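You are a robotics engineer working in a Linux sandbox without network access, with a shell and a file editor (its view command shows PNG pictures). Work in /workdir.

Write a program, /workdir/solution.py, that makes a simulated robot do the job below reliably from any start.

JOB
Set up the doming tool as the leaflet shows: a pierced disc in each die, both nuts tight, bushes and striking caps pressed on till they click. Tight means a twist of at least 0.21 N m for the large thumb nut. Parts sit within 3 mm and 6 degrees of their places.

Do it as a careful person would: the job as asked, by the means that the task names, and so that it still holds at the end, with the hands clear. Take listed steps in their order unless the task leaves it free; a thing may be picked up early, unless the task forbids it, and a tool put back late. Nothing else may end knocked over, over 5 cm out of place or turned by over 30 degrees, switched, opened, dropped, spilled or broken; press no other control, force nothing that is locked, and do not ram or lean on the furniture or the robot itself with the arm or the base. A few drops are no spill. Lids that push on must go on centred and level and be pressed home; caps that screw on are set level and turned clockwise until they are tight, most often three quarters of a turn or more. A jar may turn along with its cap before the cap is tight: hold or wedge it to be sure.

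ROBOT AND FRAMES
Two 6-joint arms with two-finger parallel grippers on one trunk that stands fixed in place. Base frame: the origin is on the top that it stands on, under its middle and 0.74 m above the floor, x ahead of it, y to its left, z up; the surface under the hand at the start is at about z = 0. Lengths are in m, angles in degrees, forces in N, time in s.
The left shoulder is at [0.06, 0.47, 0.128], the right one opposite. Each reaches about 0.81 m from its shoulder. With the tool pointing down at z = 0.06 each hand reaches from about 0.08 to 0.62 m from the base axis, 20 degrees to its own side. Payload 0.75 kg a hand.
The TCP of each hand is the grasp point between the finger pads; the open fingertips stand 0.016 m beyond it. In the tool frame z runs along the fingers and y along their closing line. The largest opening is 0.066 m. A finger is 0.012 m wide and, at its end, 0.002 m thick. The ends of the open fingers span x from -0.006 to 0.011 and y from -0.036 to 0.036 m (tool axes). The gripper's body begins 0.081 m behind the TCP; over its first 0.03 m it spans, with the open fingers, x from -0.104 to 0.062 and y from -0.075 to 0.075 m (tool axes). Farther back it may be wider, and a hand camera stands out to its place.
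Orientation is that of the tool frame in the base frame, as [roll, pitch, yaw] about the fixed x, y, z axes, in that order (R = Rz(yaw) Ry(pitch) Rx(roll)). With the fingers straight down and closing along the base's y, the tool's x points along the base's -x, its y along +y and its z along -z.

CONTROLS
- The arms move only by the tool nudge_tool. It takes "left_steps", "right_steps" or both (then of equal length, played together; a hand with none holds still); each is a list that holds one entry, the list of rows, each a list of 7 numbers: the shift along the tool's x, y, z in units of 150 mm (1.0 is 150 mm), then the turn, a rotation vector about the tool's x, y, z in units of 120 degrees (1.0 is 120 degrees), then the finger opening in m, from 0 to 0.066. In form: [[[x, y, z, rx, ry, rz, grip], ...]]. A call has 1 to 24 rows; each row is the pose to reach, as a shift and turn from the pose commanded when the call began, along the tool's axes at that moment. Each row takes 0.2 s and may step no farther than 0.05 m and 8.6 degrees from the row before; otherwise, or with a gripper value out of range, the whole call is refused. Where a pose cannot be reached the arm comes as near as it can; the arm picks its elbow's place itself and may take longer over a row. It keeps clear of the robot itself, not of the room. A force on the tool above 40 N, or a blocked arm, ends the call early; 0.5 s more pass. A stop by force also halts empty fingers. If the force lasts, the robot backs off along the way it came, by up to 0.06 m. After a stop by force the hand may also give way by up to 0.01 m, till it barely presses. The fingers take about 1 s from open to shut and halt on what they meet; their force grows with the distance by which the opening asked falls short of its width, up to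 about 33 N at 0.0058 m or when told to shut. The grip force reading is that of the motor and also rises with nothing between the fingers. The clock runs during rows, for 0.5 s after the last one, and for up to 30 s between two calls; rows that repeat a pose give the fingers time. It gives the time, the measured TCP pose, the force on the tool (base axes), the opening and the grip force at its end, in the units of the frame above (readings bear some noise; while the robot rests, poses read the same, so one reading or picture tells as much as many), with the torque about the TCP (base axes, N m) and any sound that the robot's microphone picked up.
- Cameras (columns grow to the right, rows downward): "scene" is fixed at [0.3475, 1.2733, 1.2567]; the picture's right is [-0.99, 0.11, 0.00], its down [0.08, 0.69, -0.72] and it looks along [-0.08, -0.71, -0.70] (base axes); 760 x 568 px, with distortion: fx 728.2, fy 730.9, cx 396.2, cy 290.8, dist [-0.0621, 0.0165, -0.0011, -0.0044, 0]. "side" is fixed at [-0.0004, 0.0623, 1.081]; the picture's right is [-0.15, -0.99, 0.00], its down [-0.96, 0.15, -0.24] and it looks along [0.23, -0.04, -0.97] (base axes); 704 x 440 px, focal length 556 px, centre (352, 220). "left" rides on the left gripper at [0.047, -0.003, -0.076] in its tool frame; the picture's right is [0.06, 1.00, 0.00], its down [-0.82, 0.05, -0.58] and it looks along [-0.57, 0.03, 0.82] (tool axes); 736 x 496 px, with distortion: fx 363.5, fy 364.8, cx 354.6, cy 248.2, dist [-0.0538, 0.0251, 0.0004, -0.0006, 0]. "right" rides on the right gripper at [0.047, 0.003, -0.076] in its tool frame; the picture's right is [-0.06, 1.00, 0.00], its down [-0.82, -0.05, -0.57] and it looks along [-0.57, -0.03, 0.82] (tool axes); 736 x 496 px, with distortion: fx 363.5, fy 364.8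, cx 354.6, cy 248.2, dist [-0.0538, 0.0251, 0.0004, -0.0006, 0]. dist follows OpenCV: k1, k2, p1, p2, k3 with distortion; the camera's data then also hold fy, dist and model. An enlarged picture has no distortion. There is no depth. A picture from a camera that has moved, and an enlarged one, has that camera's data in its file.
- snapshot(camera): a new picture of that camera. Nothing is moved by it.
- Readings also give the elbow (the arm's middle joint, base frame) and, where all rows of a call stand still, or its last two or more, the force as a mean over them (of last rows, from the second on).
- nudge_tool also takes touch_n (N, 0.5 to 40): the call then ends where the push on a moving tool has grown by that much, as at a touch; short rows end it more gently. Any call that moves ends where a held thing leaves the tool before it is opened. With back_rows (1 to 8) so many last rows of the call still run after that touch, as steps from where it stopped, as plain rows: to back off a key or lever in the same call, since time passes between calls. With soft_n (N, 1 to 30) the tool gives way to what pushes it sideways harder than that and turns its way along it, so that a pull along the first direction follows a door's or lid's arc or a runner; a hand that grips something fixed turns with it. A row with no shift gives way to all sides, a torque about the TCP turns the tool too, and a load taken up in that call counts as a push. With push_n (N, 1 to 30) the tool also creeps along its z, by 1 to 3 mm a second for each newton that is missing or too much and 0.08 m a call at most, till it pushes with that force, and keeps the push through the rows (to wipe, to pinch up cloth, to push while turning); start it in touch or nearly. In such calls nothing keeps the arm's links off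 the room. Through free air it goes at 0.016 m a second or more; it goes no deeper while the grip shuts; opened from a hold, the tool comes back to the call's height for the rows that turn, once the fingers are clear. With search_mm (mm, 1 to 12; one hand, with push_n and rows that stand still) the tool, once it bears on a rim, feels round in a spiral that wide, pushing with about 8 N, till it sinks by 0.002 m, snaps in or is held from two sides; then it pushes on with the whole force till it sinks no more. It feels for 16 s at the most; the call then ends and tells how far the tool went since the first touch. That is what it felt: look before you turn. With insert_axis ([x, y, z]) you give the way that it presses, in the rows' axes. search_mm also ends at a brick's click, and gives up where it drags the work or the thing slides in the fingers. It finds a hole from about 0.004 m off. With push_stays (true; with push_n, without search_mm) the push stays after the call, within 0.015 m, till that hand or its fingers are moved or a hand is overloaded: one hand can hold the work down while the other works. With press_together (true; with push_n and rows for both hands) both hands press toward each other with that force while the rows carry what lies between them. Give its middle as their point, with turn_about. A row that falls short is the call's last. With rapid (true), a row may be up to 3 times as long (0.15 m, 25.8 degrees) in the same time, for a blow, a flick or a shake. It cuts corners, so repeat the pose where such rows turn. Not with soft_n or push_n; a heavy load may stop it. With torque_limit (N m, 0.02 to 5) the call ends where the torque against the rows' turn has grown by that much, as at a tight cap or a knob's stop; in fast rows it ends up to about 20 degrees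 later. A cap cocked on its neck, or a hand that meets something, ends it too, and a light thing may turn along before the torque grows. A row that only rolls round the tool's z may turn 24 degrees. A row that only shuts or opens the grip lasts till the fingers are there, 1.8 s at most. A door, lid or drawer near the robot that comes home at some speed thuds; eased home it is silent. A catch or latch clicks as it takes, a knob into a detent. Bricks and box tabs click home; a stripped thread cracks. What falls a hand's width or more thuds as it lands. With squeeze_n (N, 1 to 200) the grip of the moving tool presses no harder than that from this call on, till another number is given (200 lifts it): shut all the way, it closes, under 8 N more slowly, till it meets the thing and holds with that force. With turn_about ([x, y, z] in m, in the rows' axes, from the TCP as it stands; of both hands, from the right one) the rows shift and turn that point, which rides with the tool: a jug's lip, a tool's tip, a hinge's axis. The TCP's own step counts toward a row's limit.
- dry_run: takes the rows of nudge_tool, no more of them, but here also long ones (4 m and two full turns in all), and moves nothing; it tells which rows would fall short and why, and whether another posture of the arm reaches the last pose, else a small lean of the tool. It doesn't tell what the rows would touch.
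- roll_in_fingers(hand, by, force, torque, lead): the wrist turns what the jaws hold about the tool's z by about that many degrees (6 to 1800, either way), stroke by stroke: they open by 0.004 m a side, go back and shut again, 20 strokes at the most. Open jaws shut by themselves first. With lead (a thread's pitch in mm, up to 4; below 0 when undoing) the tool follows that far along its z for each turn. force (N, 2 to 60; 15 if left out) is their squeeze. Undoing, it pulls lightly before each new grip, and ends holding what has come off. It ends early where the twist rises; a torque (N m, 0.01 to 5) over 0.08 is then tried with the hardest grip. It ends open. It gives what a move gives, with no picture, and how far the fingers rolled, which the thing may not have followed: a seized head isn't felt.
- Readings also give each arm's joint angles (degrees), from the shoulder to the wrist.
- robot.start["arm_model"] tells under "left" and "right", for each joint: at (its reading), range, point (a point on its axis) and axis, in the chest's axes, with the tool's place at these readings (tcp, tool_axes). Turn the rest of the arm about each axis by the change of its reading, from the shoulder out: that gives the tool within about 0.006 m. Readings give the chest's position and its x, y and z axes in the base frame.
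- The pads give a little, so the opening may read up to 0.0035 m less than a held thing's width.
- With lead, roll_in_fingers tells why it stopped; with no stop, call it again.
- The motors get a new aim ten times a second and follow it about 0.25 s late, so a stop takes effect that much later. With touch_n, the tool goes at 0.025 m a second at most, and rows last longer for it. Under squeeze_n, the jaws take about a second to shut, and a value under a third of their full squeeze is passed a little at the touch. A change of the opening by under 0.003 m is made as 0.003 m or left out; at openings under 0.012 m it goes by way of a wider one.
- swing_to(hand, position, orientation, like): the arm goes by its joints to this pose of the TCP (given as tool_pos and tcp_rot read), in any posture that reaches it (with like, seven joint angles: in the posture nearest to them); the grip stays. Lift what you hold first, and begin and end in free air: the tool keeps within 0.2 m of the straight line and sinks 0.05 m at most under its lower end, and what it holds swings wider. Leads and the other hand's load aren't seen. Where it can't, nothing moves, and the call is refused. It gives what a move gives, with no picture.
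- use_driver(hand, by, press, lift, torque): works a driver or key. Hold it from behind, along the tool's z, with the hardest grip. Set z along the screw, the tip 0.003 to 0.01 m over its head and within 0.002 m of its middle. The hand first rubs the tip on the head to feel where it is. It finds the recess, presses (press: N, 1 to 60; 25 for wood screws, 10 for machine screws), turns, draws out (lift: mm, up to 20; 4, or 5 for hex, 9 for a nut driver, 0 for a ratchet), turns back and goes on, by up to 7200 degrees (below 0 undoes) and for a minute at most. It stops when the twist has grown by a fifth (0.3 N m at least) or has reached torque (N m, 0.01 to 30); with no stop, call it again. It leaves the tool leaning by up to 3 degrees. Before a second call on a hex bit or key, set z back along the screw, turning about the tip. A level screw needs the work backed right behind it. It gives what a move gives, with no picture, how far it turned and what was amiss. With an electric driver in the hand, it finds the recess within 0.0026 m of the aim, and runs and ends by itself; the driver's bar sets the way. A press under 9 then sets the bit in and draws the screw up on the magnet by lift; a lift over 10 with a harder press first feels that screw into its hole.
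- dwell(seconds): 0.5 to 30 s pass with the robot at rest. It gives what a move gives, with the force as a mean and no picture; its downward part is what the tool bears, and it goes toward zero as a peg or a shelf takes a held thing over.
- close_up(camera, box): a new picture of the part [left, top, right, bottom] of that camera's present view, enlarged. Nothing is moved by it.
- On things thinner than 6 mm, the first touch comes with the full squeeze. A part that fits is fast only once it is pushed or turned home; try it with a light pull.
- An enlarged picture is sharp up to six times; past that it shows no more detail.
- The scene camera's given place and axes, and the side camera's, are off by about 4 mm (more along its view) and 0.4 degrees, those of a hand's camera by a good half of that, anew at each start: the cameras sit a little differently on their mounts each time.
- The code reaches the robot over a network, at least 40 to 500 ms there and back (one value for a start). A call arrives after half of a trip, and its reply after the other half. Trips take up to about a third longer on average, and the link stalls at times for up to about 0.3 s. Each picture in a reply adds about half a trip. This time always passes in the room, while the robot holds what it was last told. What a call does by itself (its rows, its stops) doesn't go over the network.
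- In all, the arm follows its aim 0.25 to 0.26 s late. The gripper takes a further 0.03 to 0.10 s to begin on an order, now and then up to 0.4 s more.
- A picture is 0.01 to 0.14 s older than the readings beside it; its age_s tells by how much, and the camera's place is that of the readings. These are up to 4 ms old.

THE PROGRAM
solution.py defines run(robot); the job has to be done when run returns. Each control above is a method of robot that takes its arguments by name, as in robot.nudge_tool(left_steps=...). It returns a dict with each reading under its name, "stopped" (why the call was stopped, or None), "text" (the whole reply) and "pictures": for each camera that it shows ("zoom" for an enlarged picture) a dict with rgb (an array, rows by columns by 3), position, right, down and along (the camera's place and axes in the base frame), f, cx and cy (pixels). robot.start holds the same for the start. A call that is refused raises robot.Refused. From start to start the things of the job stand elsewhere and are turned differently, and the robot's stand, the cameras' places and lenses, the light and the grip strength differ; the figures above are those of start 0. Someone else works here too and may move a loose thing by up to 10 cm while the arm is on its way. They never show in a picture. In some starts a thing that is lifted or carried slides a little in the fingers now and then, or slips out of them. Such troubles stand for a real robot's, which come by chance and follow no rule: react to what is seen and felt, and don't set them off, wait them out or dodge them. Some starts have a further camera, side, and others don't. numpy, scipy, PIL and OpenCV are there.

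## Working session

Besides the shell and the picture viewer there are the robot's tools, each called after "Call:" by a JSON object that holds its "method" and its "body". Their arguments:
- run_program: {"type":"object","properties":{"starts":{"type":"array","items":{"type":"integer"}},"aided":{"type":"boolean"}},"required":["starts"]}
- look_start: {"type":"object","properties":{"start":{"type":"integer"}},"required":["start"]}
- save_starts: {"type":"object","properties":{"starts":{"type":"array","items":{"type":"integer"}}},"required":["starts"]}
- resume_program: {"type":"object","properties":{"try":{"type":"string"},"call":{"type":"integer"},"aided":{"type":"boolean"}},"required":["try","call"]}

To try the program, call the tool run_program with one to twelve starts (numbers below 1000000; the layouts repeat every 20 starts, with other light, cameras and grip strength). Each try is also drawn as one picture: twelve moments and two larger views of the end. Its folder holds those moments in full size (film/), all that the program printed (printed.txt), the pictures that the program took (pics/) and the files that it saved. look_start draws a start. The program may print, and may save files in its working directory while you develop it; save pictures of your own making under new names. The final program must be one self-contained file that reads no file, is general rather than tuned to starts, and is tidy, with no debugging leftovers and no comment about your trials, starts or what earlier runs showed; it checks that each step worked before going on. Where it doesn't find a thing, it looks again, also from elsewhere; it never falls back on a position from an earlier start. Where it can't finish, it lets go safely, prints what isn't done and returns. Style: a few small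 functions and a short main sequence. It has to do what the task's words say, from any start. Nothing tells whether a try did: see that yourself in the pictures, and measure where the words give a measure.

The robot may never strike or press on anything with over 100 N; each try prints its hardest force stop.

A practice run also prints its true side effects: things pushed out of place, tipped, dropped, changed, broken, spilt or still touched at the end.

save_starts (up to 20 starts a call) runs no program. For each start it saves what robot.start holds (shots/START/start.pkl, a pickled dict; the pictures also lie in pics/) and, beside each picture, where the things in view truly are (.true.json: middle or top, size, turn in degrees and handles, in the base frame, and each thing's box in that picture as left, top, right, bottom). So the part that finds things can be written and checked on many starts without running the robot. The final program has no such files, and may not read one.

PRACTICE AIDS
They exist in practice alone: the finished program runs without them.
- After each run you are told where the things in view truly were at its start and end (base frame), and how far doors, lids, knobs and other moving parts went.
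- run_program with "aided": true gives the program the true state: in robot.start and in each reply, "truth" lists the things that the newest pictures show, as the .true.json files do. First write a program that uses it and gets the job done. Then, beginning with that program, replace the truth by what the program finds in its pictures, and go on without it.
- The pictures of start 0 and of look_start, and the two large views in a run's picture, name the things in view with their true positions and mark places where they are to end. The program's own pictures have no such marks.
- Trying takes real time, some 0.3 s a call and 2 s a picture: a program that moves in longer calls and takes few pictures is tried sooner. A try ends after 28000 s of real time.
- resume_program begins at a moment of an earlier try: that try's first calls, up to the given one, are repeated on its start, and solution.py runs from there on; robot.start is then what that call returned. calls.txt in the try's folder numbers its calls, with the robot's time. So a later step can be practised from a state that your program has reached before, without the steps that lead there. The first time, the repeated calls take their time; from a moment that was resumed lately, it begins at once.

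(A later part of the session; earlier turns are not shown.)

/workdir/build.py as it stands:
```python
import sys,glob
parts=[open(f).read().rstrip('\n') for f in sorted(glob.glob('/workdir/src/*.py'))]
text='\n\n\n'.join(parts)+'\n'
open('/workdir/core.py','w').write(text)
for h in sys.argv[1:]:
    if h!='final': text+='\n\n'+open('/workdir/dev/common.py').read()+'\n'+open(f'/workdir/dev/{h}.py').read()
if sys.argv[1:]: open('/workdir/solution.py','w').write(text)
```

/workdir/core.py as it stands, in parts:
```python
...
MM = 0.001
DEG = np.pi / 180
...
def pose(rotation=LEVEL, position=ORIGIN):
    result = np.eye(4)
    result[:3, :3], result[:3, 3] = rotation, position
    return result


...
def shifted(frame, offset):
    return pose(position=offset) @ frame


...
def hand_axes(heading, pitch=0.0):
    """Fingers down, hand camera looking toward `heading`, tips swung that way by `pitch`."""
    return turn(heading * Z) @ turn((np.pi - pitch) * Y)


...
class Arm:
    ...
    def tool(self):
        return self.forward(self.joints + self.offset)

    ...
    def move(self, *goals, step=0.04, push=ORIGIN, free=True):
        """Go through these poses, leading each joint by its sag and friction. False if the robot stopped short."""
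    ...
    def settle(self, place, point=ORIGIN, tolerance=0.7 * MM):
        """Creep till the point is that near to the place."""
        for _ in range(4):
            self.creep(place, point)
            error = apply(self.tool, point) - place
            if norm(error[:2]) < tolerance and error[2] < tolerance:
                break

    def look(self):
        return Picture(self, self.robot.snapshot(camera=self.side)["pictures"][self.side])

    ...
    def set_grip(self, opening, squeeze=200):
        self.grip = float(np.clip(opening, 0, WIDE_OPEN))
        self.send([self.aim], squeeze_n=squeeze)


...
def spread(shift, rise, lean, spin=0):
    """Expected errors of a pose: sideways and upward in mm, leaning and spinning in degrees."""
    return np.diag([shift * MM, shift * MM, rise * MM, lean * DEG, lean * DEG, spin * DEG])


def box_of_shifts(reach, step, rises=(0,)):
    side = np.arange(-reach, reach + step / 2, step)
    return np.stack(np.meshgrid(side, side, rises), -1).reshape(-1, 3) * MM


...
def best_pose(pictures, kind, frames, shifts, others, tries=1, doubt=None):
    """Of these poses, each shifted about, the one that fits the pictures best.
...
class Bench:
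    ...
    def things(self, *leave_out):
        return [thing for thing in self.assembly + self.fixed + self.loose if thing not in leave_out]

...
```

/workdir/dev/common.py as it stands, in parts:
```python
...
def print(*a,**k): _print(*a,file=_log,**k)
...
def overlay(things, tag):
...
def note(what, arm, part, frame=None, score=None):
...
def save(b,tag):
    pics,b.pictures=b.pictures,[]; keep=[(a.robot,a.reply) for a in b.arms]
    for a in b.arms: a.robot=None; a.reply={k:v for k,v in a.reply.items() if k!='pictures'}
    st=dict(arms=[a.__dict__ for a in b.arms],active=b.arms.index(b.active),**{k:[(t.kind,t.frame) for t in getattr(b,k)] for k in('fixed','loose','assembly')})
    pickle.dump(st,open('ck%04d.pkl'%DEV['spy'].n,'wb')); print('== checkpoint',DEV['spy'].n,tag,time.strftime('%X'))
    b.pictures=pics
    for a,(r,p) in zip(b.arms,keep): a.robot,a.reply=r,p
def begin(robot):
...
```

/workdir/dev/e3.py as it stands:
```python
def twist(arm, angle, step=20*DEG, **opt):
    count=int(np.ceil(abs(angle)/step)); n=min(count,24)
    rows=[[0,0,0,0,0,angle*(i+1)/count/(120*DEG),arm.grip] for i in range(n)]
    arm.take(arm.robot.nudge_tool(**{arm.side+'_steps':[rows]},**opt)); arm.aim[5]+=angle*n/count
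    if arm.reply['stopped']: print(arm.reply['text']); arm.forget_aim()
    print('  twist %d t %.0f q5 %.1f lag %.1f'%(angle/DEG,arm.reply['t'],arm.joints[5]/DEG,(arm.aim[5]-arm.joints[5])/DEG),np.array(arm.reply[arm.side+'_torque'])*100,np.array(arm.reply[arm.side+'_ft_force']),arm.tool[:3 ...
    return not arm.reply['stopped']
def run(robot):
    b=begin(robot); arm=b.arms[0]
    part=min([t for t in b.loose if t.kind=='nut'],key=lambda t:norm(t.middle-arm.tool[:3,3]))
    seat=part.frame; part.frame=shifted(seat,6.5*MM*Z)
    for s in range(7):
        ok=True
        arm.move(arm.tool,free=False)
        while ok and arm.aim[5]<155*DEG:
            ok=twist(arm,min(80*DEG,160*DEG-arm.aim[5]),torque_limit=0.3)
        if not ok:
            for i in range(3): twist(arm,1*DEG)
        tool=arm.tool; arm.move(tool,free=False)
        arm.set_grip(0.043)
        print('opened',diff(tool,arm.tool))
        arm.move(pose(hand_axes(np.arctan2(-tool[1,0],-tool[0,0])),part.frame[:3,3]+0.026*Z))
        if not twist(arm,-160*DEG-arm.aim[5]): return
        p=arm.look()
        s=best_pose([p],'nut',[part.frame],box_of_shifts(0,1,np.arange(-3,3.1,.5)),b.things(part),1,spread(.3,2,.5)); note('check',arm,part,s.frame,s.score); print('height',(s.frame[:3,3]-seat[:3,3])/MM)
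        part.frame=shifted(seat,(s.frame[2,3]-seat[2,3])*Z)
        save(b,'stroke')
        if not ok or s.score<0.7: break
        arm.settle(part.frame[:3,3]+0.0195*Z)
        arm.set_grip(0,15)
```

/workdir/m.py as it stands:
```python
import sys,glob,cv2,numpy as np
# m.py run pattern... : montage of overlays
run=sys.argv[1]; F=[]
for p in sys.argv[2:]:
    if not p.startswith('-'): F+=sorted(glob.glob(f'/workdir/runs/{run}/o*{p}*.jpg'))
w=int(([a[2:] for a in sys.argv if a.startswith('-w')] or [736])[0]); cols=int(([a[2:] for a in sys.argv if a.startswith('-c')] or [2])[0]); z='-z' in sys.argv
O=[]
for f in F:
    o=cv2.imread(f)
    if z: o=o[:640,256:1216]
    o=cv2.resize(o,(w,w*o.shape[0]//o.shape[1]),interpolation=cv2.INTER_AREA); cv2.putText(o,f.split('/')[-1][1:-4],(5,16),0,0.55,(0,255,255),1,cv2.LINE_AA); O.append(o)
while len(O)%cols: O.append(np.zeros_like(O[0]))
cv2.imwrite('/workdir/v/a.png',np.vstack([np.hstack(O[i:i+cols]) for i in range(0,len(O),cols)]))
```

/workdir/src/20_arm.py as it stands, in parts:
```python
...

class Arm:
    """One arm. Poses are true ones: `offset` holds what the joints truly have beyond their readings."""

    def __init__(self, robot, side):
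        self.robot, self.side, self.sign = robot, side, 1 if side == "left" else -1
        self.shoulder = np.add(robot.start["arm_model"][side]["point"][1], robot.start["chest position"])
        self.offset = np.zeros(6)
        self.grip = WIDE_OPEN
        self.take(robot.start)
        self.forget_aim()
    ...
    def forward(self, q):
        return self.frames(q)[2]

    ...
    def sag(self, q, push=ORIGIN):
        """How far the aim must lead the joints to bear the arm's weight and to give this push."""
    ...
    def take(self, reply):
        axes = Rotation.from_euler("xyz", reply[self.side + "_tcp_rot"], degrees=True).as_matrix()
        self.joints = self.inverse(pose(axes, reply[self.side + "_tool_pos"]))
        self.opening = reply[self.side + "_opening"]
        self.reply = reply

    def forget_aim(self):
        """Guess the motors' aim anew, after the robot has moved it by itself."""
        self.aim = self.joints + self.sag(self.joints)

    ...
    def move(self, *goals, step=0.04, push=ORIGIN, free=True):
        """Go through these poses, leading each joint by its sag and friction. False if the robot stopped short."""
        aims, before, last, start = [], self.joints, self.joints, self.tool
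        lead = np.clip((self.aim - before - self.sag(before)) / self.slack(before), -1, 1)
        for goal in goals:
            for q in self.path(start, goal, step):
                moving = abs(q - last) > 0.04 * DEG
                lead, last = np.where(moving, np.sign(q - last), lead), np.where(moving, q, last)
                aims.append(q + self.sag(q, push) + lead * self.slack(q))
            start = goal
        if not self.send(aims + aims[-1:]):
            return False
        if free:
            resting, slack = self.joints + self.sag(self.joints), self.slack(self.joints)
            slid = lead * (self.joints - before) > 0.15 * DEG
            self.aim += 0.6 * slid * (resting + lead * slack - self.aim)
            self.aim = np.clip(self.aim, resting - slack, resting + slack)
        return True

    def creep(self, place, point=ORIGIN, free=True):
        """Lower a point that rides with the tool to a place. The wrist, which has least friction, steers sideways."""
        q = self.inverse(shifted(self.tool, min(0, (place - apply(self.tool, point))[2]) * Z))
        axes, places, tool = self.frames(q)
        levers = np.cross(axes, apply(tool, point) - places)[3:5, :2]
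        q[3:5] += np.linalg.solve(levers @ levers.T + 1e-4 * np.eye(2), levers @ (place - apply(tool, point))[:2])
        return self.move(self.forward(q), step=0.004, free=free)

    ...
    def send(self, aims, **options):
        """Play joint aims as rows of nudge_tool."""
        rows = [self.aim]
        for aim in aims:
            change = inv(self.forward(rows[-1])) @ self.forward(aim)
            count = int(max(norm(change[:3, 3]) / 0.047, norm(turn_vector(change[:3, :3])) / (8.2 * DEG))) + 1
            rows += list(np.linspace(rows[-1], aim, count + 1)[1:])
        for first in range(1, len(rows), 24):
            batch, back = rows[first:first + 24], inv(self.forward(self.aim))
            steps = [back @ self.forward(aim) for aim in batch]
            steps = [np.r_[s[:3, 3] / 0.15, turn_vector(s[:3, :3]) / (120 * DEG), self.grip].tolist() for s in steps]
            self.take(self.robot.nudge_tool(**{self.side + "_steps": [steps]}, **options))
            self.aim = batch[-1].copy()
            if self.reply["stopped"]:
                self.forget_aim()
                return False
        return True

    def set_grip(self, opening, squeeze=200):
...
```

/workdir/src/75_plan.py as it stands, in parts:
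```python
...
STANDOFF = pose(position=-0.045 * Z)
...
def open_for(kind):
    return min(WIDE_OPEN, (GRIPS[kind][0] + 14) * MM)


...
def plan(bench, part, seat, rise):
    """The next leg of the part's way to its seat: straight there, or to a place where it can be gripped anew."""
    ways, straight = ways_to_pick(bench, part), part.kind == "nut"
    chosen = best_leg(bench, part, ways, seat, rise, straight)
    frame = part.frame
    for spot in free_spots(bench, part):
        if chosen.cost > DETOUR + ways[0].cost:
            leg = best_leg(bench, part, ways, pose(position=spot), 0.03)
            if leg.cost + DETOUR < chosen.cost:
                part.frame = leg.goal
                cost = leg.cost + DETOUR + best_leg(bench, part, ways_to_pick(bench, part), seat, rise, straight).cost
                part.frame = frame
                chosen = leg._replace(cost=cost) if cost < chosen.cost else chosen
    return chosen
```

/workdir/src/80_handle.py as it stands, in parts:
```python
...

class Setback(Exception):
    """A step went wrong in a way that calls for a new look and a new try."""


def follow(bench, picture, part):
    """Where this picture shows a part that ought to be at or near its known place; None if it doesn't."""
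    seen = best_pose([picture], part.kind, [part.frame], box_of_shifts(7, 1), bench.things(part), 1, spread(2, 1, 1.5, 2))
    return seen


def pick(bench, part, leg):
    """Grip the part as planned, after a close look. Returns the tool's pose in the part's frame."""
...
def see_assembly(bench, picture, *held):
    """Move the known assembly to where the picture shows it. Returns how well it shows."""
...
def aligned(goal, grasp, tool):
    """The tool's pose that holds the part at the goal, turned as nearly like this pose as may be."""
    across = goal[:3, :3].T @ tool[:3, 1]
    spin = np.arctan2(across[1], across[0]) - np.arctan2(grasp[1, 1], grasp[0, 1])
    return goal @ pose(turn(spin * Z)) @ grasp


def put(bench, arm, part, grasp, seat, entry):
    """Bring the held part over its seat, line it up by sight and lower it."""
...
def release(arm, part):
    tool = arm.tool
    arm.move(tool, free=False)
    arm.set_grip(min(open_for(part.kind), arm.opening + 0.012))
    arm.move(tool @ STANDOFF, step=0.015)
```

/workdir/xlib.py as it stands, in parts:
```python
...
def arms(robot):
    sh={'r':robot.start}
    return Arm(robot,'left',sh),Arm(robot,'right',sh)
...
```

Call:
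{"method": "resume_program", "body": {"try": "018_start0", "call": 337}}

```text
start 0: the program ran to its end; ended at 609 s after 85 calls; force stops 0; side effects: post nut is still touched; picture: runs/020_start0/film.png
truly, at the start (base frame, m): die bolster middle [0.328, -0.013, 0.046], turned -89.0 degrees; guide plate middle [0.333, -0.365, 0.026], turned -5.0 degrees; cup die middle [0.43, 0.332, 0.024], turned -90.0 degrees; pierced disc middle [0.35, 0.355, 0.024], turned -90.0 degrees; post sleeve middle [0.355, 0.178, 0.03], turned 39.0 degrees; thick washer middle [0.285, 0.365, 0.021], turned -90.0 degrees; doming punch middle [0.409, -0.11, 0.018], turned 175.0 degrees; cup die middle [0.43, 0.228, 0.024], turned -90.0 degrees; pierced disc middle [0.35, 0.28, 0.024], turned -90.0 degrees; post sleeve middle [0.257, 0.184, 0.03], turned 41.0 degrees; thick washer middle [0.285, 0.25, 0.021], turned -90.0 degrees; doming punch middle [0.429, -0.288, 0.044], turned -95.0 degrees; large thumb nut middle [0.243, 0.325, 0.017], turned -90.0 degrees; guide bush middle [0.334, -0.2, 0.02], turned -140.0 degrees; striking cap middle [0.235, -0.18, 0.019], turned 144.0 degrees; large thumb nut middle [0.404, 0.151, 0.008], turned 11.0 degrees
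truly, at the end (base frame, m): die bolster middle [0.328, -0.013, 0.046], turned -89.0 degrees; guide plate middle [0.329, -0.014, 0.065], turned 91.0 degrees; cup die middle [0.329, -0.05, 0.033], turned -120.0 degrees; pierced disc middle [0.329, -0.05, 0.046], turned -15.0 degrees; post sleeve middle [0.327, 0.084, 0.039], turned 25.0 degrees; thick washer middle [0.33, -0.111, 0.072], turned -138.0 degrees; doming punch middle [0.409, -0.11, 0.018], turned 175.0 degrees; cup die middle [0.327, 0.022, 0.033], turned -90.0 degrees; pierced disc middle [0.326, 0.022, 0.046], turned -117.0 degrees; doming punch middle [0.429, -0.288, 0.044], turned -95.0 degrees; large thumb nut middle [0.327, 0.085, 0.082], turned -20.0 degrees; guide bush middle [0.334, -0.2, 0.02], turned -140.0 degrees; striking cap middle [0.235, -0.18, 0.019], turned 144.0 degrees; large thumb nut middle [0.404, 0.151, 0.008], turned 11.0 degrees; guide bush middle [0.341, -0.28, 0.02], turned -95.0 degrees; striking cap middle [0.239, -0.256, 0.019], turned -3.0 degrees
```

```bash
cd /workdir && cat runs/020_start0/log.txt | grep -v '^right_\|^chest'; python3 m.py 020_start0 check -c4 -w450 -z
```

```text
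  twist 80 t 492 q5 85.7 lag 0.9 [-3. 20.  8.] [-1.9  3.1  3.8] [326.1  83.   97.5] 28.1
  twist 73 t 494 q5 158.9 lag 1.1 [-4. 24. 15.] [ 1.8 -1.9  5.5] [325.9  82.9  97. ] 28.1
opened [ 0.1  0.2 -1. ][ 0.2  0.  -0.4]
  twist -318 t 500 q5 -159.5 lag -0.5 [  5.   2. -10.] [-1.5  2.6  1.2] [327.5  79.9 105.4] 43.3
 345  500s l nut check [-0.6  0.2  2.1][-0.2 -0.2  0. ] 0.93
height [-0.6  0.2  8.6]
== checkpoint 345 stroke 04:55:23
  twist 80 t 506 q5 -80.4 lag 0.4 [-20.  -9.  15.] [-2.7  3.   1.2] [325.8  82.4  98.3] 29.3
  twist 80 t 507 q5 -0.7 lag 0.6 [14.  6. 11.] [ 0.6 -0.8  4.8] [326.1  83.2  98.1] 29.3
  twist 80 t 509 q5 79.6 lag 0.3 [ 3. -1. 17.] [ 1.5 -0.2  3.1] [326.7  83.   97.8] 29.3
  twist 80 t 510 q5 159.5 lag 0.5 [ -7. -19.  15.] [-3.4  3.7  0.3] [326.7  82.4  97.6] 29.3
opened [-0.3  0.4 -0. ][ 0.1  0.1 -0.4]
  twist -319 t 517 q5 -159.4 lag -0.6 [-7. -9. -6.] [ 0.8 -0.3 -3.5] [327.6  81.8 110.8] 43.3
 357  517s l nut check [-0.6 -0.2 -0.4][ 0.  -0.2  0. ] 0.87
height [-0.6 -0.2  8.1]
== checkpoint 357 stroke 04:55:44
  twist 80 t 523 q5 -80.2 lag 0.5 [-1. -1. 14.] [-2.   0.6  3.9] [325.5  82.4  98. ] 29.3
  twist 80 t 524 q5 -0.5 lag 0.8 [14. 20. 12.] [ 0.4 -2.6  6. ] [326.   83.   97.9] 29.3
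  twist 80 t 526 q5 79.4 lag 0.9 [ 3.  9. 15.] [-2.7  2.5  1.7] [326.5  82.9  97.6] 29.3
  twist 79 t 527 q5 159.1 lag 0.9 [-4. -4. 13.] [-0.6  1.3  1.1] [326.8  82.3  97.3] 28.5
opened [-0.2  0.3 -0.1][ 0.1  0.1 -0.2]
  twist -318 t 534 q5 -159.1 lag -0.9 [-14.  -4.  -7.] [ 5.8 -5.1 -2. ] [327.6  79.5 110.7] 42.5
 369  534s l nut check [-0.8  0.1 -1.6][-0.1 -0.3  0. ] 0.95
height [-0.8  0.1  6.6]
== checkpoint 369 stroke 04:56:06
  twist 80 t 541 q5 -80.3 lag 0.7 [-6. 10. 13.] [-2.2  2.7  0. ] [326.4  82.9  95.2] 29.3
  twist 80 t 543 q5 0.0 lag 0.4 [-5.  8. 11.] [ 0.3 -0.6  2. ] [326.3  82.7  94.9] 29.3
  twist 80 t 544 q5 79.9 lag 0.5 [-24.  -8.  19.] [-0.9  1.9  0.9] [326.   82.6  94.6] 29.3
  twist 79 t 546 q5 159.5 lag 0.5 [-17.   3.  10.] [-2.9  2.4  1.8] [325.9  82.8  94.4] 29.3
opened [ 0.1 -0.2 -0.1][-0.1 -0.  -0.3]
  twist -319 t 552 q5 -159.1 lag -0.9 [ 3. -2. -9.] [ 3.4 -4.9 -2.4] [327.6  80.4 109.5] 43.3
 382  552s l nut check [-0.6  0.2 -1.6][-0.2 -0.2  0. ] 1.04
height [-0.6  0.2  5. ]
== checkpoint 382 stroke 04:56:34
  twist 80 t 560 q5 -80.0 lag 0.5 [ -7. -11.  12.] [-0.9  2.1 -0.5] [326.4  82.9  95. ] 29.3
  twist 80 t 561 q5 0.3 lag 0.3 [-10. -15.  18.] [-0.2 -0.6  1.1] [326.2  82.7  94.6] 29.3
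  twist 80 t 563 q5 79.8 lag 0.7 [-14.   1.  20.] [-1.4  2.2 -0.5] [326.2  82.8  94.4] 29.3
  twist 79 t 564 q5 159.5 lag 0.5 [-20.  -7.  16.] [-3.   3.   0.5] [326.1  82.8  94.2] 29.3
opened [ 0.2  0.4 -0.1][ 0.2  0.  -0.5]
  twist -319 t 571 q5 -159.5 lag -0.5 [-1. -6. -8.] [ 1.4 -1.  -4. ] [327.9  81.5 107.3] 43.3
 395  571s l nut check [-0.6  0.3 -1. ][-0.1 -0.2 -0. ] 1.05
height [-0.6  0.3  4. ]
== checkpoint 395 stroke 04:56:54
  twist 80 t 577 q5 -80.8 lag 0.8 [ 9.  1. 11.] [ 3.6 -4.4  7.5] [325.4  82.3  94.7] 28.5
  twist 80 t 578 q5 -0.3 lag 0.3 [-10. -18.  13.] [-1.9  4.2  2. ] [325.8  83.3  94.3] 28.5
  twist 80 t 580 q5 79.5 lag 0.5 [24. 16. 16.] [ 3.8 -4.   8.6] [326.8  83.4  94.2] 28.5
  twist 79 t 581 q5 159.3 lag 0.7 [15. -4. 10.] [ 0.7 -0.3  2.2] [326.9  82.3  93.8] 28.5
opened [-0.5 -0.3 -0.1][-0.1  0.2 -0.4]
  twist -319 t 588 q5 -159.5 lag -0.5 [  6.   1. -15.] [ 2.1 -4.1 -1.3] [327.8  81.1 106.8] 42.5
 407  588s l nut check [-0.8  0.2 -1. ][-0.1 -0.4 -0. ] 1.04
height [-0.8  0.2  3. ]
== checkpoint 407 stroke 04:57:17
  twist 80 t 595 q5 -80.6 lag 0.5 [-24.  -3.  14.] [-4.5  7.4 -0.4] [325.4  82.6  90.9] 29.3
  twist 80 t 596 q5 -0.7 lag 0.7 [ 9. 29. 16.] [0.9 0.3 3.7] [325.6  83.1  90.7] 29.3
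  twist 80 t 598 q5 79.6 lag 0.4 [-18.  -5.  19.] [-4.   6.8  0. ] [326.5  83.1  90.5] 29.3
  twist 80 t 599 q5 159.4 lag 0.6 [ 9. 12. 11.] [ 1.5 -0.9  3.7] [326.7  82.5  90.4] 29.3
opened [ 0.3 -0.4 -0.1][-0.1 -0.2 -0.3]
  twist -319 t 606 q5 -159.1 lag -0.9 [ 10.   3. -13.] [ 1.7 -3.4 -1.8] [327.6  80.4 104.1] 43.3
 420  606s l nut check [-0.8  0.3 -1.2][-0.2 -0.3  0. ] 1.01
height [-0.8  0.3  1.8]
== checkpoint 420 stroke 04:57:45
```

```bash
cd /workdir && echo '{"try":"020_start0","call":420}' > dev/resume.json && python3 - <<'EOF'
s=open('dev/e3.py').read()
s=s[:s.index('def run')]+'''def run(robot):
    b=begin(robot); arm=b.arms[0]
    part=min([t for t in b.loose if t.kind=='nut'],key=lambda t:norm(t.middle-arm.tool[:3,3]))
    arm.settle(part.frame[:3,3]+0.0195*Z)
    arm.set_grip(0,15)
    ok=True
    while ok and arm.aim[5]<155*DEG:
        ok=twist(arm,min(80*DEG,160*DEG-arm.aim[5]),torque_limit=0.3)
    save(b,'stop')
    for i in range(8): twist(arm,2*DEG)
    arm.set_grip(0,200)
    for i in range(14): twist(arm,2*DEG)
'''
open('dev/e4.py','w').write(s)
EOF
python3 build.py e4
```

```text
(no output)
```

Call:
{"method": "resume_program", "body": {"try": "020_start0", "call": 420, "aided": true}}

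```text
start 0: the program ran to its end; ended at 637 s after 29 calls; force stops 0; side effects: post nut is still touched; picture: runs/021_start0/film.png
truly, at the start (base frame, m): die bolster middle [0.328, -0.013, 0.046], turned -89.0 degrees; guide plate middle [0.333, -0.365, 0.026], turned -5.0 degrees; cup die middle [0.43, 0.332, 0.024], turned -90.0 degrees; pierced disc middle [0.35, 0.355, 0.024], turned -90.0 degrees; post sleeve middle [0.355, 0.178, 0.03], turned 39.0 degrees; thick washer middle [0.285, 0.365, 0.021], turned -90.0 degrees; doming punch middle [0.409, -0.11, 0.018], turned 175.0 degrees; cup die middle [0.43, 0.228, 0.024], turned -90.0 degrees; pierced disc middle [0.35, 0.28, 0.024], turned -90.0 degrees; post sleeve middle [0.257, 0.184, 0.03], turned 41.0 degrees; thick washer middle [0.285, 0.25, 0.021], turned -90.0 degrees; doming punch middle [0.429, -0.288, 0.044], turned -95.0 degrees; large thumb nut middle [0.243, 0.325, 0.017], turned -90.0 degrees; guide bush middle [0.334, -0.2, 0.02], turned -140.0 degrees; striking cap middle [0.235, -0.18, 0.019], turned 144.0 degrees; large thumb nut middle [0.404, 0.151, 0.008], turned 11.0 degrees
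truly, at the end (base frame, m): die bolster middle [0.326, -0.012, 0.046], turned -88.0 degrees; guide plate middle [0.326, -0.012, 0.065], turned 92.0 degrees; cup die middle [0.328, -0.048, 0.033], turned -119.0 degrees; pierced disc middle [0.328, -0.049, 0.046], turned -14.0 degrees; post sleeve middle [0.323, 0.085, 0.039], turned 26.0 degrees; thick washer middle [0.331, -0.11, 0.072], turned -137.0 degrees; doming punch middle [0.409, -0.11, 0.018], turned 175.0 degrees; cup die middle [0.325, 0.023, 0.033], turned -89.0 degrees; pierced disc middle [0.325, 0.023, 0.046], turned -116.0 degrees; doming punch middle [0.429, -0.288, 0.044], turned -95.0 degrees; large thumb nut middle [0.322, 0.086, 0.081], turned -143.0 degrees; guide bush middle [0.334, -0.2, 0.02], turned -140.0 degrees; striking cap middle [0.235, -0.18, 0.019], turned 144.0 degrees; large thumb nut middle [0.404, 0.151, 0.008], turned 11.0 degrees; guide bush middle [0.341, -0.28, 0.02], turned -95.0 degrees; striking cap middle [0.239, -0.256, 0.019], turned -3.0 degrees
```

```bash
cd /workdir && cat runs/021_start0/log.txt | grep -v '^right_\|^chest' | cut -c1-400
```

```text
  twist 80 t 611 q5 -79.9 lag 0.3 [-2. -3. 13.] [-1.5  0.3  3.1] [325.   82.3  92.4] 28.5
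  twist 80 t 613 q5 0.3 lag 0.1 [26. 16.  7.] [-0.5  0.4  6.6] [324.7  85.1  91.4] 28.5
  twist 80 t 616 q5 80.4 lag 0.0 [30.  6. 15.] [2.2 0.  6.1] [333.5  90.6  90.6] 25.0
   STOP nudge_tool stopped in row 4 (left hand): the held thing left the tool; the commanded pose is now the measured one
t: 617.9
left_tool_pos: [0.3434, 0.0873, 0.0949]
left_tcp_rot: [177.5, -0.4, -31.5]
left_ft_force: [-2.3, 2.4, -0.7]
left_torque: [-0.12, -0.08, 0.08]
left_opening: 0.0
left_finger_force: 25.8
left_joint angles: [52.6, 25.3, 0.0, 79.9, 2.3, 73.4, -159.6]
left_elbow: [0.171, 0.3249, 0.3741]
left joints allow a turn about the tool's z of: [10.0, -330.0]
stopped in row 4 (left hand): the held thing left the tool; the commanded pose is now the measured one
  twist 79 t 618 q5 159.6 lag 0.0 [-12.  -8.   8.] [-2.3  2.4 -0.7] [343.6  82.7  94. ] 0.0
== checkpoint 426 stop 05:01:21
  twist 2 t 619 q5 161.0 lag 0.6 [13.  3. 12.] [ 0.1 -2.   0.7] [343.7  82.7  94. ] 0.0
  twist 2 t 620 q5 163.2 lag 0.4 [12.  2.  7.] [-0.7  0.3 -1.5] [343.7  82.6  94.1] 0.0
  twist 2 t 620 q5 165.2 lag 0.4 [13.  2. 10.] [-0.4 -0.7 -0.2] [343.8  82.4  94.1] 0.0
  twist 2 t 621 q5 167.3 lag 0.3 [13.  2.  8.] [ 2.4 -4.4  1. ] [343.8  82.9  94.1] 0.0
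  twist 2 t 622 q5 169.3 lag 0.3 [-4. -6. 11.] [ 0.  -1.2 -0.1] [343.8  82.9  94. ] 0.0
  twist 2 t 623 q5 171.3 lag 0.3 [-3. -8. 11.] [-0.3 -0.1  0.5] [343.9  82.9  94. ] 0.0
  twist 2 t 624 q5 173.2 lag 0.4 [ 2. -2. 11.] [ 0.9 -0.8  0.3] [343.9  83.   94. ] 0.0
  twist 2 t 624 q5 175.0 lag 0.5 [ 1. -1. 12.] [ 0.1 -0.6  0. ] [343.9  83.   94. ] 0.0
  twist 2 t 626 q5 175.1 lag 2.5 [-13.  -1.  12.] [-5.1  6.7 -1.8] [343.9  84.6  94.2] 0.0
  twist 2 t 627 q5 175.0 lag 4.5 [ 3. 10.  2.] [ 1.5 -0.1  1.2] [345.2  84.5  94.3] 0.0
  twist 2 t 628 q5 175.3 lag 6.3 [-2.  3. -7.] [ 0.5 -0.4 -0.2] [343.8  83.3  94.5] 0.0
  twist 2 t 628 q5 175.4 lag 8.2 [-9.  6.  4.] [-1.4  2.7 -1.1] [343.4  83.1  94.5] 0.0
  twist 2 t 629 q5 175.3 lag 10.3 [2. 7. 5.] [ 0.5 -0.8  0.7] [343.4  83.   94.5] 0.0
  twist 2 t 630 q5 175.3 lag 12.3 [ 5. 12.  0.] [ 5.8 -6.2  2. ] [343.5  81.8  94.3] 0.0
  twist 2 t 631 q5 175.3 lag 14.3 [-17.  -7.  -2.] [-0.9  5.7 -2.7] [343.3  82.2  94.5] 0.0
  twist 2 t 632 q5 175.3 lag 16.3 [ 6. 13.  0.] [ 5.2 -2.2  1.7] [343.2  82.2  94.6] 0.0
  twist 2 t 632 q5 175.3 lag 18.3 [ 7. 11. -5.] [ 4.  -1.4  1.2] [343.1  82.1  94.7] 0.0
  twist 2 t 633 q5 175.3 lag 20.3 [  4.  11. -10.] [ 4.5 -1.2  1.6] [343.1  82.1  94.7] 0.0
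  twist 2 t 634 q5 175.3 lag 22.3 [ 0. 10.  3.] [ 3.7 -0.2  1.6] [343.   81.7  95.2] 0.0
  twist 2 t 635 q5 175.3 lag 24.3 [ 4.  9. -2.] [4.4 1.9 1. ] [342.9  81.7  95.3] 0.0
  twist 2 t 636 q5 175.2 lag 26.4 [-20.  -2.   3.] [ 2.4  4.2 -1.1] [342.8  81.7  95.3] 0.0
  twist 2 t 637 q5 175.3 lag 28.3 [ 6. 13.  9.] [ 6.3 -2.7  1. ] [342.7  81.4  95.5] 0.0
```

```bash
cd /workdir && python3 - <<'EOF'
s=open('dev/e3.py').read()
s=s[:s.index('def run')]+'''def run(robot):
    b=begin(robot); arm=b.arms[0]
    part=min([t for t in b.loose if t.kind=='nut'],key=lambda t:norm(t.middle-arm.tool[:3,3]))
    arm.settle(part.frame[:3,3]+0.018*Z-0.0007*X,0.001*X)
    arm.set_grip(0,200)
    twist(arm,80*DEG,torque_limit=0.15); twist(arm,60*DEG,torque_limit=0.15)
    for i in range(36):
        if not twist(arm,4*DEG): break
    p=arm.look(); overlay([],'x')
'''
open('dev/e4.py','w').write(s)
EOF
python3 build.py e4
```

```text
(no output)
```

Call:
{"method": "resume_program", "body": {"try": "020_start0", "call": 420}}

```text
start 0: the program ran to its end; ended at 632 s after 29 calls; force stops 0; side effects: none; picture: runs/022_start0/film.png
truly, at the start (base frame, m): die bolster middle [0.328, -0.013, 0.046], turned -89.0 degrees; guide plate middle [0.333, -0.365, 0.026], turned -5.0 degrees; cup die middle [0.43, 0.332, 0.024], turned -90.0 degrees; pierced disc middle [0.35, 0.355, 0.024], turned -90.0 degrees; post sleeve middle [0.355, 0.178, 0.03], turned 39.0 degrees; thick washer middle [0.285, 0.365, 0.021], turned -90.0 degrees; doming punch middle [0.409, -0.11, 0.018], turned 175.0 degrees; cup die middle [0.43, 0.228, 0.024], turned -90.0 degrees; pierced disc middle [0.35, 0.28, 0.024], turned -90.0 degrees; post sleeve middle [0.257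, 0.184, 0.03], turned 41.0 degrees; thick washer middle [0.285, 0.25, 0.021], turned -90.0 degrees; doming punch middle [0.429, -0.288, 0.044], turned -95.0 degrees; large thumb nut middle [0.243, 0.325, 0.017], turned -90.0 degrees; guide bush middle [0.334, -0.2, 0.02], turned -140.0 degrees; striking cap middle [0.235, -0.18, 0.019], turned 144.0 degrees; large thumb nut middle [0.404, 0.151, 0.008], turned 11.0 degrees
truly, at the end (base frame, m): die bolster middle [0.328, -0.014, 0.046], turned -89.0 degrees; guide plate middle [0.328, -0.014, 0.065], turned 91.0 degrees; cup die middle [0.329, -0.05, 0.033], turned -120.0 degrees; pierced disc middle [0.329, -0.05, 0.046], turned -15.0 degrees; post sleeve middle [0.327, 0.084, 0.039], turned 25.0 degrees; thick washer middle [0.33, -0.111, 0.072], turned -138.0 degrees; doming punch middle [0.409, -0.11, 0.018], turned 175.0 degrees; cup die middle [0.327, 0.022, 0.033], turned -90.0 degrees; pierced disc middle [0.327, 0.022, 0.046], turned -117.0 degrees; doming punch middle [0.429, -0.288, 0.044], turned -95.0 degrees; large thumb nut middle [0.327, 0.084, 0.081], turned -163.0 degrees; guide bush middle [0.334, -0.2, 0.02], turned -140.0 degrees; striking cap middle [0.235, -0.18, 0.019], turned 144.0 degrees; large thumb nut middle [0.404, 0.151, 0.008], turned 11.0 degrees; guide bush middle [0.341, -0.28, 0.02], turned -95.0 degrees; striking cap middle [0.239, -0.256, 0.019], turned -3.0 degrees
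```

```bash
cd /workdir && cat runs/022_start0/log.txt | grep -v '^right_\|^chest' | cut -c1-400
```

```text
  twist 80 t 610 q5 -80.3 lag 0.7 [-26. -30.  15.] [-4.2  4.7  0.6] [326.9  83.1  90.7] 28.9
  twist 59 t 612 q5 -20.9 lag 1.3 [ -9. -20.  48.] [-5.6  6.7  0.2] [325.5  83.1  90.8] 28.5
  twist 4 t 612 q5 -16.6 lag 1.0 [ -6. -17.  50.] [ 0.  -3.2  7.6] [324.6  83.7  90.6] 28.9
  twist 4 t 613 q5 -12.4 lag 0.8 [-10. -13.  50.] [-0.8 -1.2  7.4] [324.4  84.4  90.5] 28.5
  twist 4 t 614 q5 -8.3 lag 0.7 [ -8. -10.  46.] [-0.8 -2.2  8.6] [323.9  85.4  90.5] 28.1
  twist 4 t 615 q5 -4.3 lag 0.7 [ 4. -4. 45.] [-1.  -0.5  8.2] [323.2  86.4  90.4] 28.1
  twist 4 t 616 q5 -0.5 lag 0.9 [-14. -16.  60.] [-3.   1.8  8.7] [323.   87.1  90.6] 27.7
  twist 4 t 616 q5 3.5 lag 0.9 [-18. -11.  51.] [-7.3  7.8  6.6] [322.6  87.9  90.5] 27.7
  twist 4 t 617 q5 7.0 lag 1.4 [ 24. -22.  71.] [-6.2  4.5  8. ] [322.9  88.6  90.7] 27.3
  twist 4 t 618 q5 10.8 lag 1.6 [45. 19. 87.] [-1.2  0.9 11. ] [323.3  88.9  90.7] 27.3
  twist 4 t 619 q5 14.9 lag 1.5 [ 33. -14.  91.] [-8.3  8.9  6.2] [323.7  89.1  90.6] 27.3
  twist 4 t 620 q5 18.8 lag 1.6 [ 40.  23. 101.] [-2.1  0.5 10.5] [324.1  89.3  90.5] 27.3
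  twist 4 t 621 q5 24.1 lag 0.3 [28. 23. 24.] [-1.5  2.6  8.6] [324.9  88.8  90.5] 27.7
  twist 4 t 622 q5 27.5 lag 0.9 [31. 12. 46.] [-6.6  8.7  4.3] [325.2  88.1  90.5] 27.7
  twist 4 t 622 q5 31.5 lag 0.9 [-13. -12.  51.] [-3.   3.4  7.4] [325.7  88.3  90.5] 27.7
  twist 4 t 623 q5 35.6 lag 0.8 [-18. -13.  42.] [-1.8  2.2  7.7] [326.1  89.2  90.2] 26.9
  twist 4 t 624 q5 39.6 lag 0.8 [ 6.  7. 37.] [-2.5  4.8  6.6] [326.4  90.3  90.4] 26.5
  twist 4 t 625 q5 43.2 lag 1.2 [30. 11. 60.] [-0.3  0.5 10.2] [326.9  91.3  90.3] 26.5
  twist 4 t 626 q5 46.7 lag 1.7 [ 28.   8. 112.] [-3.6  3.   8.5] [327.4  91.5  90.3] 26.5
  twist 4 t 626 q5 51.6 lag 0.8 [-7.  5. 56.] [-5.  10.8  5.2] [328.4  91.7  90.6] 26.1
  twist 4 t 627 q5 56.3 lag 0.1 [17. 24. 10.] [-0.2  3.6  7.4] [329.8  92.8  90.5] 25.0
  twist 4 t 628 q5 60.3 lag 0.1 [12. 16. 14.] [-4.2  9.8  3.7] [331.1  93.4  90.5] 24.2
  twist 4 t 629 q5 63.9 lag 0.5 [13. 14. 23.] [-4.2 10.2  3.1] [331.6  94.1  90.4] 23.8
  twist 4 t 630 q5 68.0 lag 0.4 [18. 20. 35.] [-1.3  7.3  6. ] [333.   94.4  90.3] 23.0
  twist 4 t 631 q5 72.4 lag 0.0 [12.  1.  9.] [-0.8  7.8  6.8] [336.6  98.5  89.4] 12.9
   STOP nudge_tool stopped in row 1 (left hand): the held thing left the tool; the commanded pose is now the measured one
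t: 632.1
left_tool_pos: [0.3381, 0.1049, 0.0905]
left_tcp_rot: [-176.7, 0.9, 52.2]
left_ft_force: [2.0, -2.1, 1.3]
left_torque: [0.03, 0.05, 0.01]
left_opening: 0.0
left_finger_force: 25.3
left_joint angles: [52.0, 25.1, 0.0, 81.3, 1.7, 76.6, -76.3]
left_elbow: [0.1721, 0.327, 0.375]
left joints allow a turn about the tool's z of: [90.0, -250.0]
stopped in row 1 (left hand): the held thing left the tool; the commanded pose is now the measured one
  twist 4 t 632 q5 76.3 lag 0.0 [3. 5. 1.] [ 2.  -2.1  1.3] [338.8 100.6  89.6] 0.0
```

```bash
cd /workdir && python3 - <<'EOF'
s=open('dev/e3.py').read()
s=s[:s.index('def run')]+'''def run(robot):
    b=begin(robot); arm=b.arms[0]
    part=min([t for t in b.loose if t.kind=='nut'],key=lambda t:norm(t.middle-arm.tool[:3,3]))
    arm.settle(part.frame[:3,3]+0.018*Z-0.0007*X,0.001*X)
    arm.set_grip(0,200)
    twist(arm,200*DEG,step=14*DEG,torque_limit=0.15)
    for i in range(4): twist(arm,2*DEG)
    for step,lim in (14,.15),(20,.15),(8,.15),(14,.08),(14,.25):
        tool=arm.tool; arm.move(tool,free=False); arm.set_grip(0.043); arm.move(shifted(tool,0.008*Z)); 
        arm.settle(part.frame[:3,3]+0.018*Z-0.0007*X,0.000*X); arm.set_grip(0,200)
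        twist(arm,-10*DEG); twist(arm,-90*DEG); print('step',step,lim)
        twist(arm,140*DEG,step=step*DEG,torque_limit=lim)
        for i in range(2): twist(arm,2*DEG)
    p=arm.look(); overlay([],'x')
'''
open('dev/e4.py','w').write(s.replace("print(arm.reply['text']);",""))
EOF
python3 build.py e4
```

```text
(no output)
```

Call:
{"method": "resume_program", "body": {"try": "020_start0", "call": 420}}

```text
start 0: the program ran to its end; ended at 685 s after 61 calls; force stops 0; side effects: post nut is still touched; picture: runs/023_start0/film.png
truly, at the start (base frame, m): die bolster middle [0.328, -0.013, 0.046], turned -89.0 degrees; guide plate middle [0.333, -0.365, 0.026], turned -5.0 degrees; cup die middle [0.43, 0.332, 0.024], turned -90.0 degrees; pierced disc middle [0.35, 0.355, 0.024], turned -90.0 degrees; post sleeve middle [0.355, 0.178, 0.03], turned 39.0 degrees; thick washer middle [0.285, 0.365, 0.021], turned -90.0 degrees; doming punch middle [0.409, -0.11, 0.018], turned 175.0 degrees; cup die middle [0.43, 0.228, 0.024], turned -90.0 degrees; pierced disc middle [0.35, 0.28, 0.024], turned -90.0 degrees; post sleeve middle [0.257, 0.184, 0.03], turned 41.0 degrees; thick washer middle [0.285, 0.25, 0.021], turned -90.0 degrees; doming punch middle [0.429, -0.288, 0.044], turned -95.0 degrees; large thumb nut middle [0.243, 0.325, 0.017], turned -90.0 degrees; guide bush middle [0.334, -0.2, 0.02], turned -140.0 degrees; striking cap middle [0.235, -0.18, 0.019], turned 144.0 degrees; large thumb nut middle [0.404, 0.151, 0.008], turned 11.0 degrees
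truly, at the end (base frame, m): die bolster middle [0.328, -0.013, 0.046], turned -89.0 degrees; guide plate middle [0.328, -0.014, 0.065], turned 91.0 degrees; cup die middle [0.329, -0.05, 0.033], turned -120.0 degrees; pierced disc middle [0.329, -0.05, 0.046], turned -15.0 degrees; post sleeve middle [0.327, 0.084, 0.039], turned 25.0 degrees; thick washer middle [0.33, -0.111, 0.072], turned -138.0 degrees; doming punch middle [0.409, -0.11, 0.018], turned 175.0 degrees; cup die middle [0.327, 0.022, 0.033], turned -90.0 degrees; pierced disc middle [0.326, 0.022, 0.046], turned -117.0 degrees; doming punch middle [0.429, -0.288, 0.044], turned -95.0 degrees; large thumb nut middle [0.327, 0.085, 0.081], turned -142.0 degrees; guide bush middle [0.334, -0.2, 0.02], turned -140.0 degrees; striking cap middle [0.235, -0.18, 0.019], turned 144.0 degrees; large thumb nut middle [0.404, 0.151, 0.008], turned 11.0 degrees; guide bush middle [0.341, -0.28, 0.02], turned -95.0 degrees; striking cap middle [0.239, -0.256, 0.019], turned -3.0 degrees
```

```bash
cd /workdir && cat runs/023_start0/log.txt | grep -v '^right_\|^chest' | cut -c1-200
```

```text
   STOP nudge_tool stopped in row 11 (left hand): the torque grew by the amount asked; the commanded pose is now the measured one
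  twist 200 t 612 q5 -26.7 lag 0.0 [  4.  17. -27.] [ 2.2 -2.6  1.8] [326.2  82.8  90.6] 28.1
  twist 2 t 613 q5 -26.3 lag 1.6 [ -6. -14.  48.] [-3.   2.2 -1.3] [326.2  82.8  90.6] 28.1
  twist 2 t 614 q5 -24.7 lag 2.0 [ -6. -15.  53.] [-4.1  3.2 -2.1] [325.9  82.9  90.6] 28.5
  twist 2 t 615 q5 -22.3 lag 1.6 [17.  8. 37.] [ 1.5 -4.6  1.4] [325.8  83.   90.6] 28.5
  twist 2 t 616 q5 -20.6 lag 2.0 [-7.  1. 60.] [-0.1 -2.1  2.6] [325.8  83.1  90.8] 28.5
  twist -10 t 623 q5 -30.0 lag -0.6 [ 15.   8. -48.] [ 1.4 -1.   4.7] [326.1  83.   90.4] 28.5
  twist -90 t 625 q5 -120.5 lag -0.1 [  0.  -4. -15.] [ 1.2 -2.4  5.2] [326.3  82.5  90.4] 28.1
step 14 0.15
   STOP nudge_tool stopped in row 7 (left hand): the torque grew by the amount asked; the commanded pose is now the measured one
  twist 140 t 628 q5 -38.9 lag 0.0 [ -5.  16. -34.] [ 3.7 -2.6  1.8] [326.4  82.9  90. ] 28.1
  twist 2 t 629 q5 -38.4 lag 1.5 [ 3. -4. 37.] [-0.6 -0.6 -0.4] [326.4  82.9  90. ] 28.1
  twist 2 t 630 q5 -36.8 lag 1.8 [ -1. -16.  36.] [-0.7 -0.1 -1.1] [326.3  82.8  90. ] 28.1
  twist -10 t 637 q5 -46.3 lag -0.5 [ -9.   9. -25.] [1.1 0.1 3.1] [325.7  82.7  89.8] 28.1
  twist -90 t 638 q5 -136.4 lag -0.4 [ -2.   5. -18.] [ 3.6 -2.7  3.4] [326.3  82.1  90.1] 28.1
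step 20 0.15
   STOP nudge_tool stopped in row 6 (left hand): the torque grew by the amount asked; the commanded pose is now the measured one
  twist 140 t 642 q5 -33.6 lag 0.0 [  5.  12. -34.] [ 3.1 -2.4  1.2] [325.8  83.1  89.6] 28.1
  twist 2 t 642 q5 -33.7 lag 2.1 [-8. -8. 34.] [-2.5  3.3 -1. ] [325.8  83.1  89.6] 28.1
  twist 2 t 643 q5 -31.7 lag 2.1 [-8. -8. 40.] [-3.8  3.7 -2.3] [325.6  83.2  89.6] 28.1
  twist -10 t 650 q5 -41.5 lag -0.5 [-22. -12. -31.] [-4.1  4.6  0.1] [326.3  82.9  91.4] 28.1
  twist -90 t 652 q5 -131.7 lag -0.3 [  1. -13. -19.] [0.8 0.6 5.3] [326.6  82.5  91.5] 28.1
step 8 0.15
   STOP nudge_tool stopped in row 13 (left hand): the torque grew by the amount asked; the commanded pose is now the measured one
  twist 140 t 658 q5 -36.4 lag 0.0 [ 10.  17. -35.] [ 4.  -3.6  1.6] [326.6  82.8  90.9] 28.1
  twist 2 t 658 q5 -36.1 lag 1.6 [ 3. -4. 41.] [-0.8 -0.5 -1.3] [326.6  82.8  90.9] 28.1
  twist 2 t 659 q5 -34.2 lag 1.8 [ -7. -13.  46.] [-1.7  0.5 -1.1] [326.6  82.8  90.9] 28.1
  twist -10 t 666 q5 -43.8 lag -0.6 [ 10.   8. -27.] [ 1.9 -0.4  7. ] [326.4  82.8  91.9] 28.1
  twist -90 t 667 q5 -133.9 lag -0.4 [  7.  -7. -16.] [ 4.4 -5.3  8. ] [326.6  82.7  91.8] 28.1
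step 14 0.08
   STOP nudge_tool stopped in row 8 (left hand): the torque grew by the amount asked; the commanded pose is now the measured one
  twist 140 t 671 q5 -42.9 lag 0.0 [ -5.  16. -27.] [ 3.3 -5.5  1.9] [326.5  82.7  91.2] 28.1
  twist 2 t 672 q5 -42.3 lag 1.4 [-4. -6. 33.] [-0.9  0.4 -0.3] [326.6  82.7  91.2] 28.1
  twist 2 t 673 q5 -40.5 lag 1.6 [ 1. -7. 38.] [-1.7  1.4 -0.8] [326.5  82.7  91.2] 28.1
  twist -10 t 679 q5 -50.1 lag -0.4 [ -7.  -2. -26.] [-0.5  1.5  2.4] [326.2  83.   91.5] 28.1
  twist -90 t 681 q5 -140.0 lag -0.5 [ -4. -34. -16.] [-2.2  3.5  3.2] [326.5  82.4  91.2] 28.1
step 14 0.25
   STOP nudge_tool stopped in row 9 (left hand): the torque grew by the amount asked; the commanded pose is now the measured one
  twist 140 t 684 q5 -28.7 lag 0.0 [  9.  10. -35.] [ 3.6 -3.9  1.6] [326.4  83.   90.7] 28.1
  twist 2 t 684 q5 -28.8 lag 2.1 [ 2. -3. 37.] [-0.1 -1.1 -0.2] [326.4  83.   90.7] 28.1
  twist 2 t 685 q5 -26.9 lag 2.2 [  0. -11.  45.] [-1.   1.  -1.1] [326.4  83.   90.7] 28.1
```

```bash
cd /workdir && python3 - <<'EOF'
import re
s=open('src/20_arm.py').read()
s=s.replace('''class Arm:
    """One arm.''','''class Setback(Exception):
    """A step went wrong in a way that calls for a new look and a new try."""


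class Arm:
    """One arm.''')
s=s.replace('''"""Go through these poses, leading each joint by its sag and friction. False if the robot stopped short."""''','''"""Go through these poses, leading each joint by its sag and friction."""''')
s=s.replace('''        if not self.send(aims + aims[-1:]):
            return False
''','''        self.send(aims + aims[-1:])
''')
s=s.replace('''resting + slack)
        return True
''','''resting + slack)
''')
s=s.replace("        return self.move(self.forward(q), step=0.004, free=free)","        self.move(self.forward(q), step=0.004, free=free)")
s=s.replace('''            self.take(self.robot.nudge_tool(**{self.side + "_steps": [steps]}, **options))
            self.aim = batch[-1].copy()
            if self.reply["stopped"]:
                self.forget_aim()
                return False
        return True
''','''            self.play(steps, batch[-1], **options)

    def play(self, steps, aim, **options):
        self.take(self.robot.nudge_tool(**{self.side + "_steps": [steps]}, **options))
        self.aim = aim.copy()
        if self.reply["stopped"]:
            self.forget_aim()
            if "torque grew" not in self.reply["stopped"]:
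                raise Setback(self.reply["stopped"])

    def roll(self, angle, step=22 * DEG, **options):
        """Turn the last joint alone."""
        angles = np.linspace(0, angle, int(abs(angle) / step) + 2)[1:]
        steps = [[0, 0, 0, 0, 0, each / (120 * DEG), self.grip] for each in angles]
        self.play(steps, self.aim + angle * np.eye(6)[5], **options)

    def bear_down(self, force):
        """Press straight down by this much more."""
        change = self.sag(self.joints, -force * Z) - self.sag(self.joints)
        self.send([self.aim + share * change for share in (0.4, 0.7, 1, 1)])
''')
open('src/20_arm.py','w').write(s)
s=open('src/80_handle.py').read()
s=s.replace('''class Setback(Exception):
    """A step went wrong in a way that calls for a new look and a new try."""


''','')
s+='''

def tighten(bench, arm, nut, seat):
    """Turn the nut down its post, stroke by stroke, till it holds against the fingers' full twist."""
    for _ in range(12):
        arm.roll(-STROKE - arm.aim[5])
        seen = best_pose([arm.look()], "nut", [nut.frame], box_of_shifts(3, 1, np.arange(-3, 4)), bench.things(nut), 1, spread(1, 2, 0.5))
        note("check", arm, nut, seen.frame, seen.score)
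        if seen.score < 0.7:
            raise Setback("the nut isn't on its post")
        nut.frame = pose(seat[:3, :3], seen.frame[:3, 3])
        arm.settle(nut.frame[:3, 3] + 0.018 * Z, 0.5 * MM * X)
        arm.set_grip(0)
        arm.bear_down(4)
        arm.roll(STROKE - arm.aim[5], 14 * DEG, torque_limit=0.2)
        twists = []
        if arm.reply["stopped"]:
            for _ in range(5):
                arm.roll(2.5 * DEG)
                twists.append(arm.tool[:3, 2] @ arm.reply[arm.side + "_torque"])
        else:
            arm.bear_down(-4)
        print("   stroke", (nut.frame[:3, 3] - seat[:3, 3]) / MM, (arm.tool[:3, 3] - seat[:3, 3]) / MM, round(arm.joints[5] / DEG), np.array(twists) * 100)
        arm.set_grip(open_for("nut"))
        if twists and np.median(twists) > 0.35:
            return
    raise Setback("the nut doesn't get tight")


STROKE = 155 * DEG
'''
open('src/80_handle.py','w').write(s)
EOF
cat > dev/e5.py <<'EOF'
def run(robot):
    b=begin(robot)
    for k,x,z,e in [("nut",98,80,91),("bush",36,60.3,69.5)]:
        for sg in (1,-1):
          if sum(t.kind==k for t in b.assembly)>(sg<0): continue
          part=[t for t in b.loose if t.kind==k][0]
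          while part in b.loose:
            seat=b.assembly[0].frame@pose(position=np.array([sg*x,0,z])*MM)
            leg=plan(b,part,seat,(e-z+12)*MM); arm=leg.arm; final=leg.goal is seat
            g=pick(b,part,leg); mouth=put(b,arm,part,g,leg.goal,(e-z)*MM*final)
            if k=='bush' and final:
                save(b,'bush in hole'); return
            release(arm,part)
            p=arm.look()
            if final: b.loose.remove(part); b.assembly.append(part); see_assembly(b,p)
            s=follow(b,p,part); note('check',arm,part,s.frame,s.score)
            if not final: part.frame=s.frame
            if k=='nut' and final:
                seat=shifted(part.frame,-6.5*MM*Z)
                arm.move(aligned(seat,pose(hand_axes(0),0.04*Z),arm.tool),step=0.015)
                tighten(b,arm,part,seat); part.frame=seat
                arm.move(arm.tool@STANDOFF); p=arm.look(); see_assembly(b,p); s=follow(b,p,part); note('check',arm,part,s.frame,s.score)
            save(b,k)
EOF
sed -i 's/ways, straight = ways_to_pick(bench, part), part.kind == "nut"/ways, straight = ways_to_pick(bench, part), False/' src/75_plan.py
echo '{"try":"017_start0","call":317}' > dev/resume.json; python3 build.py e5
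```

```text
(no output)
```

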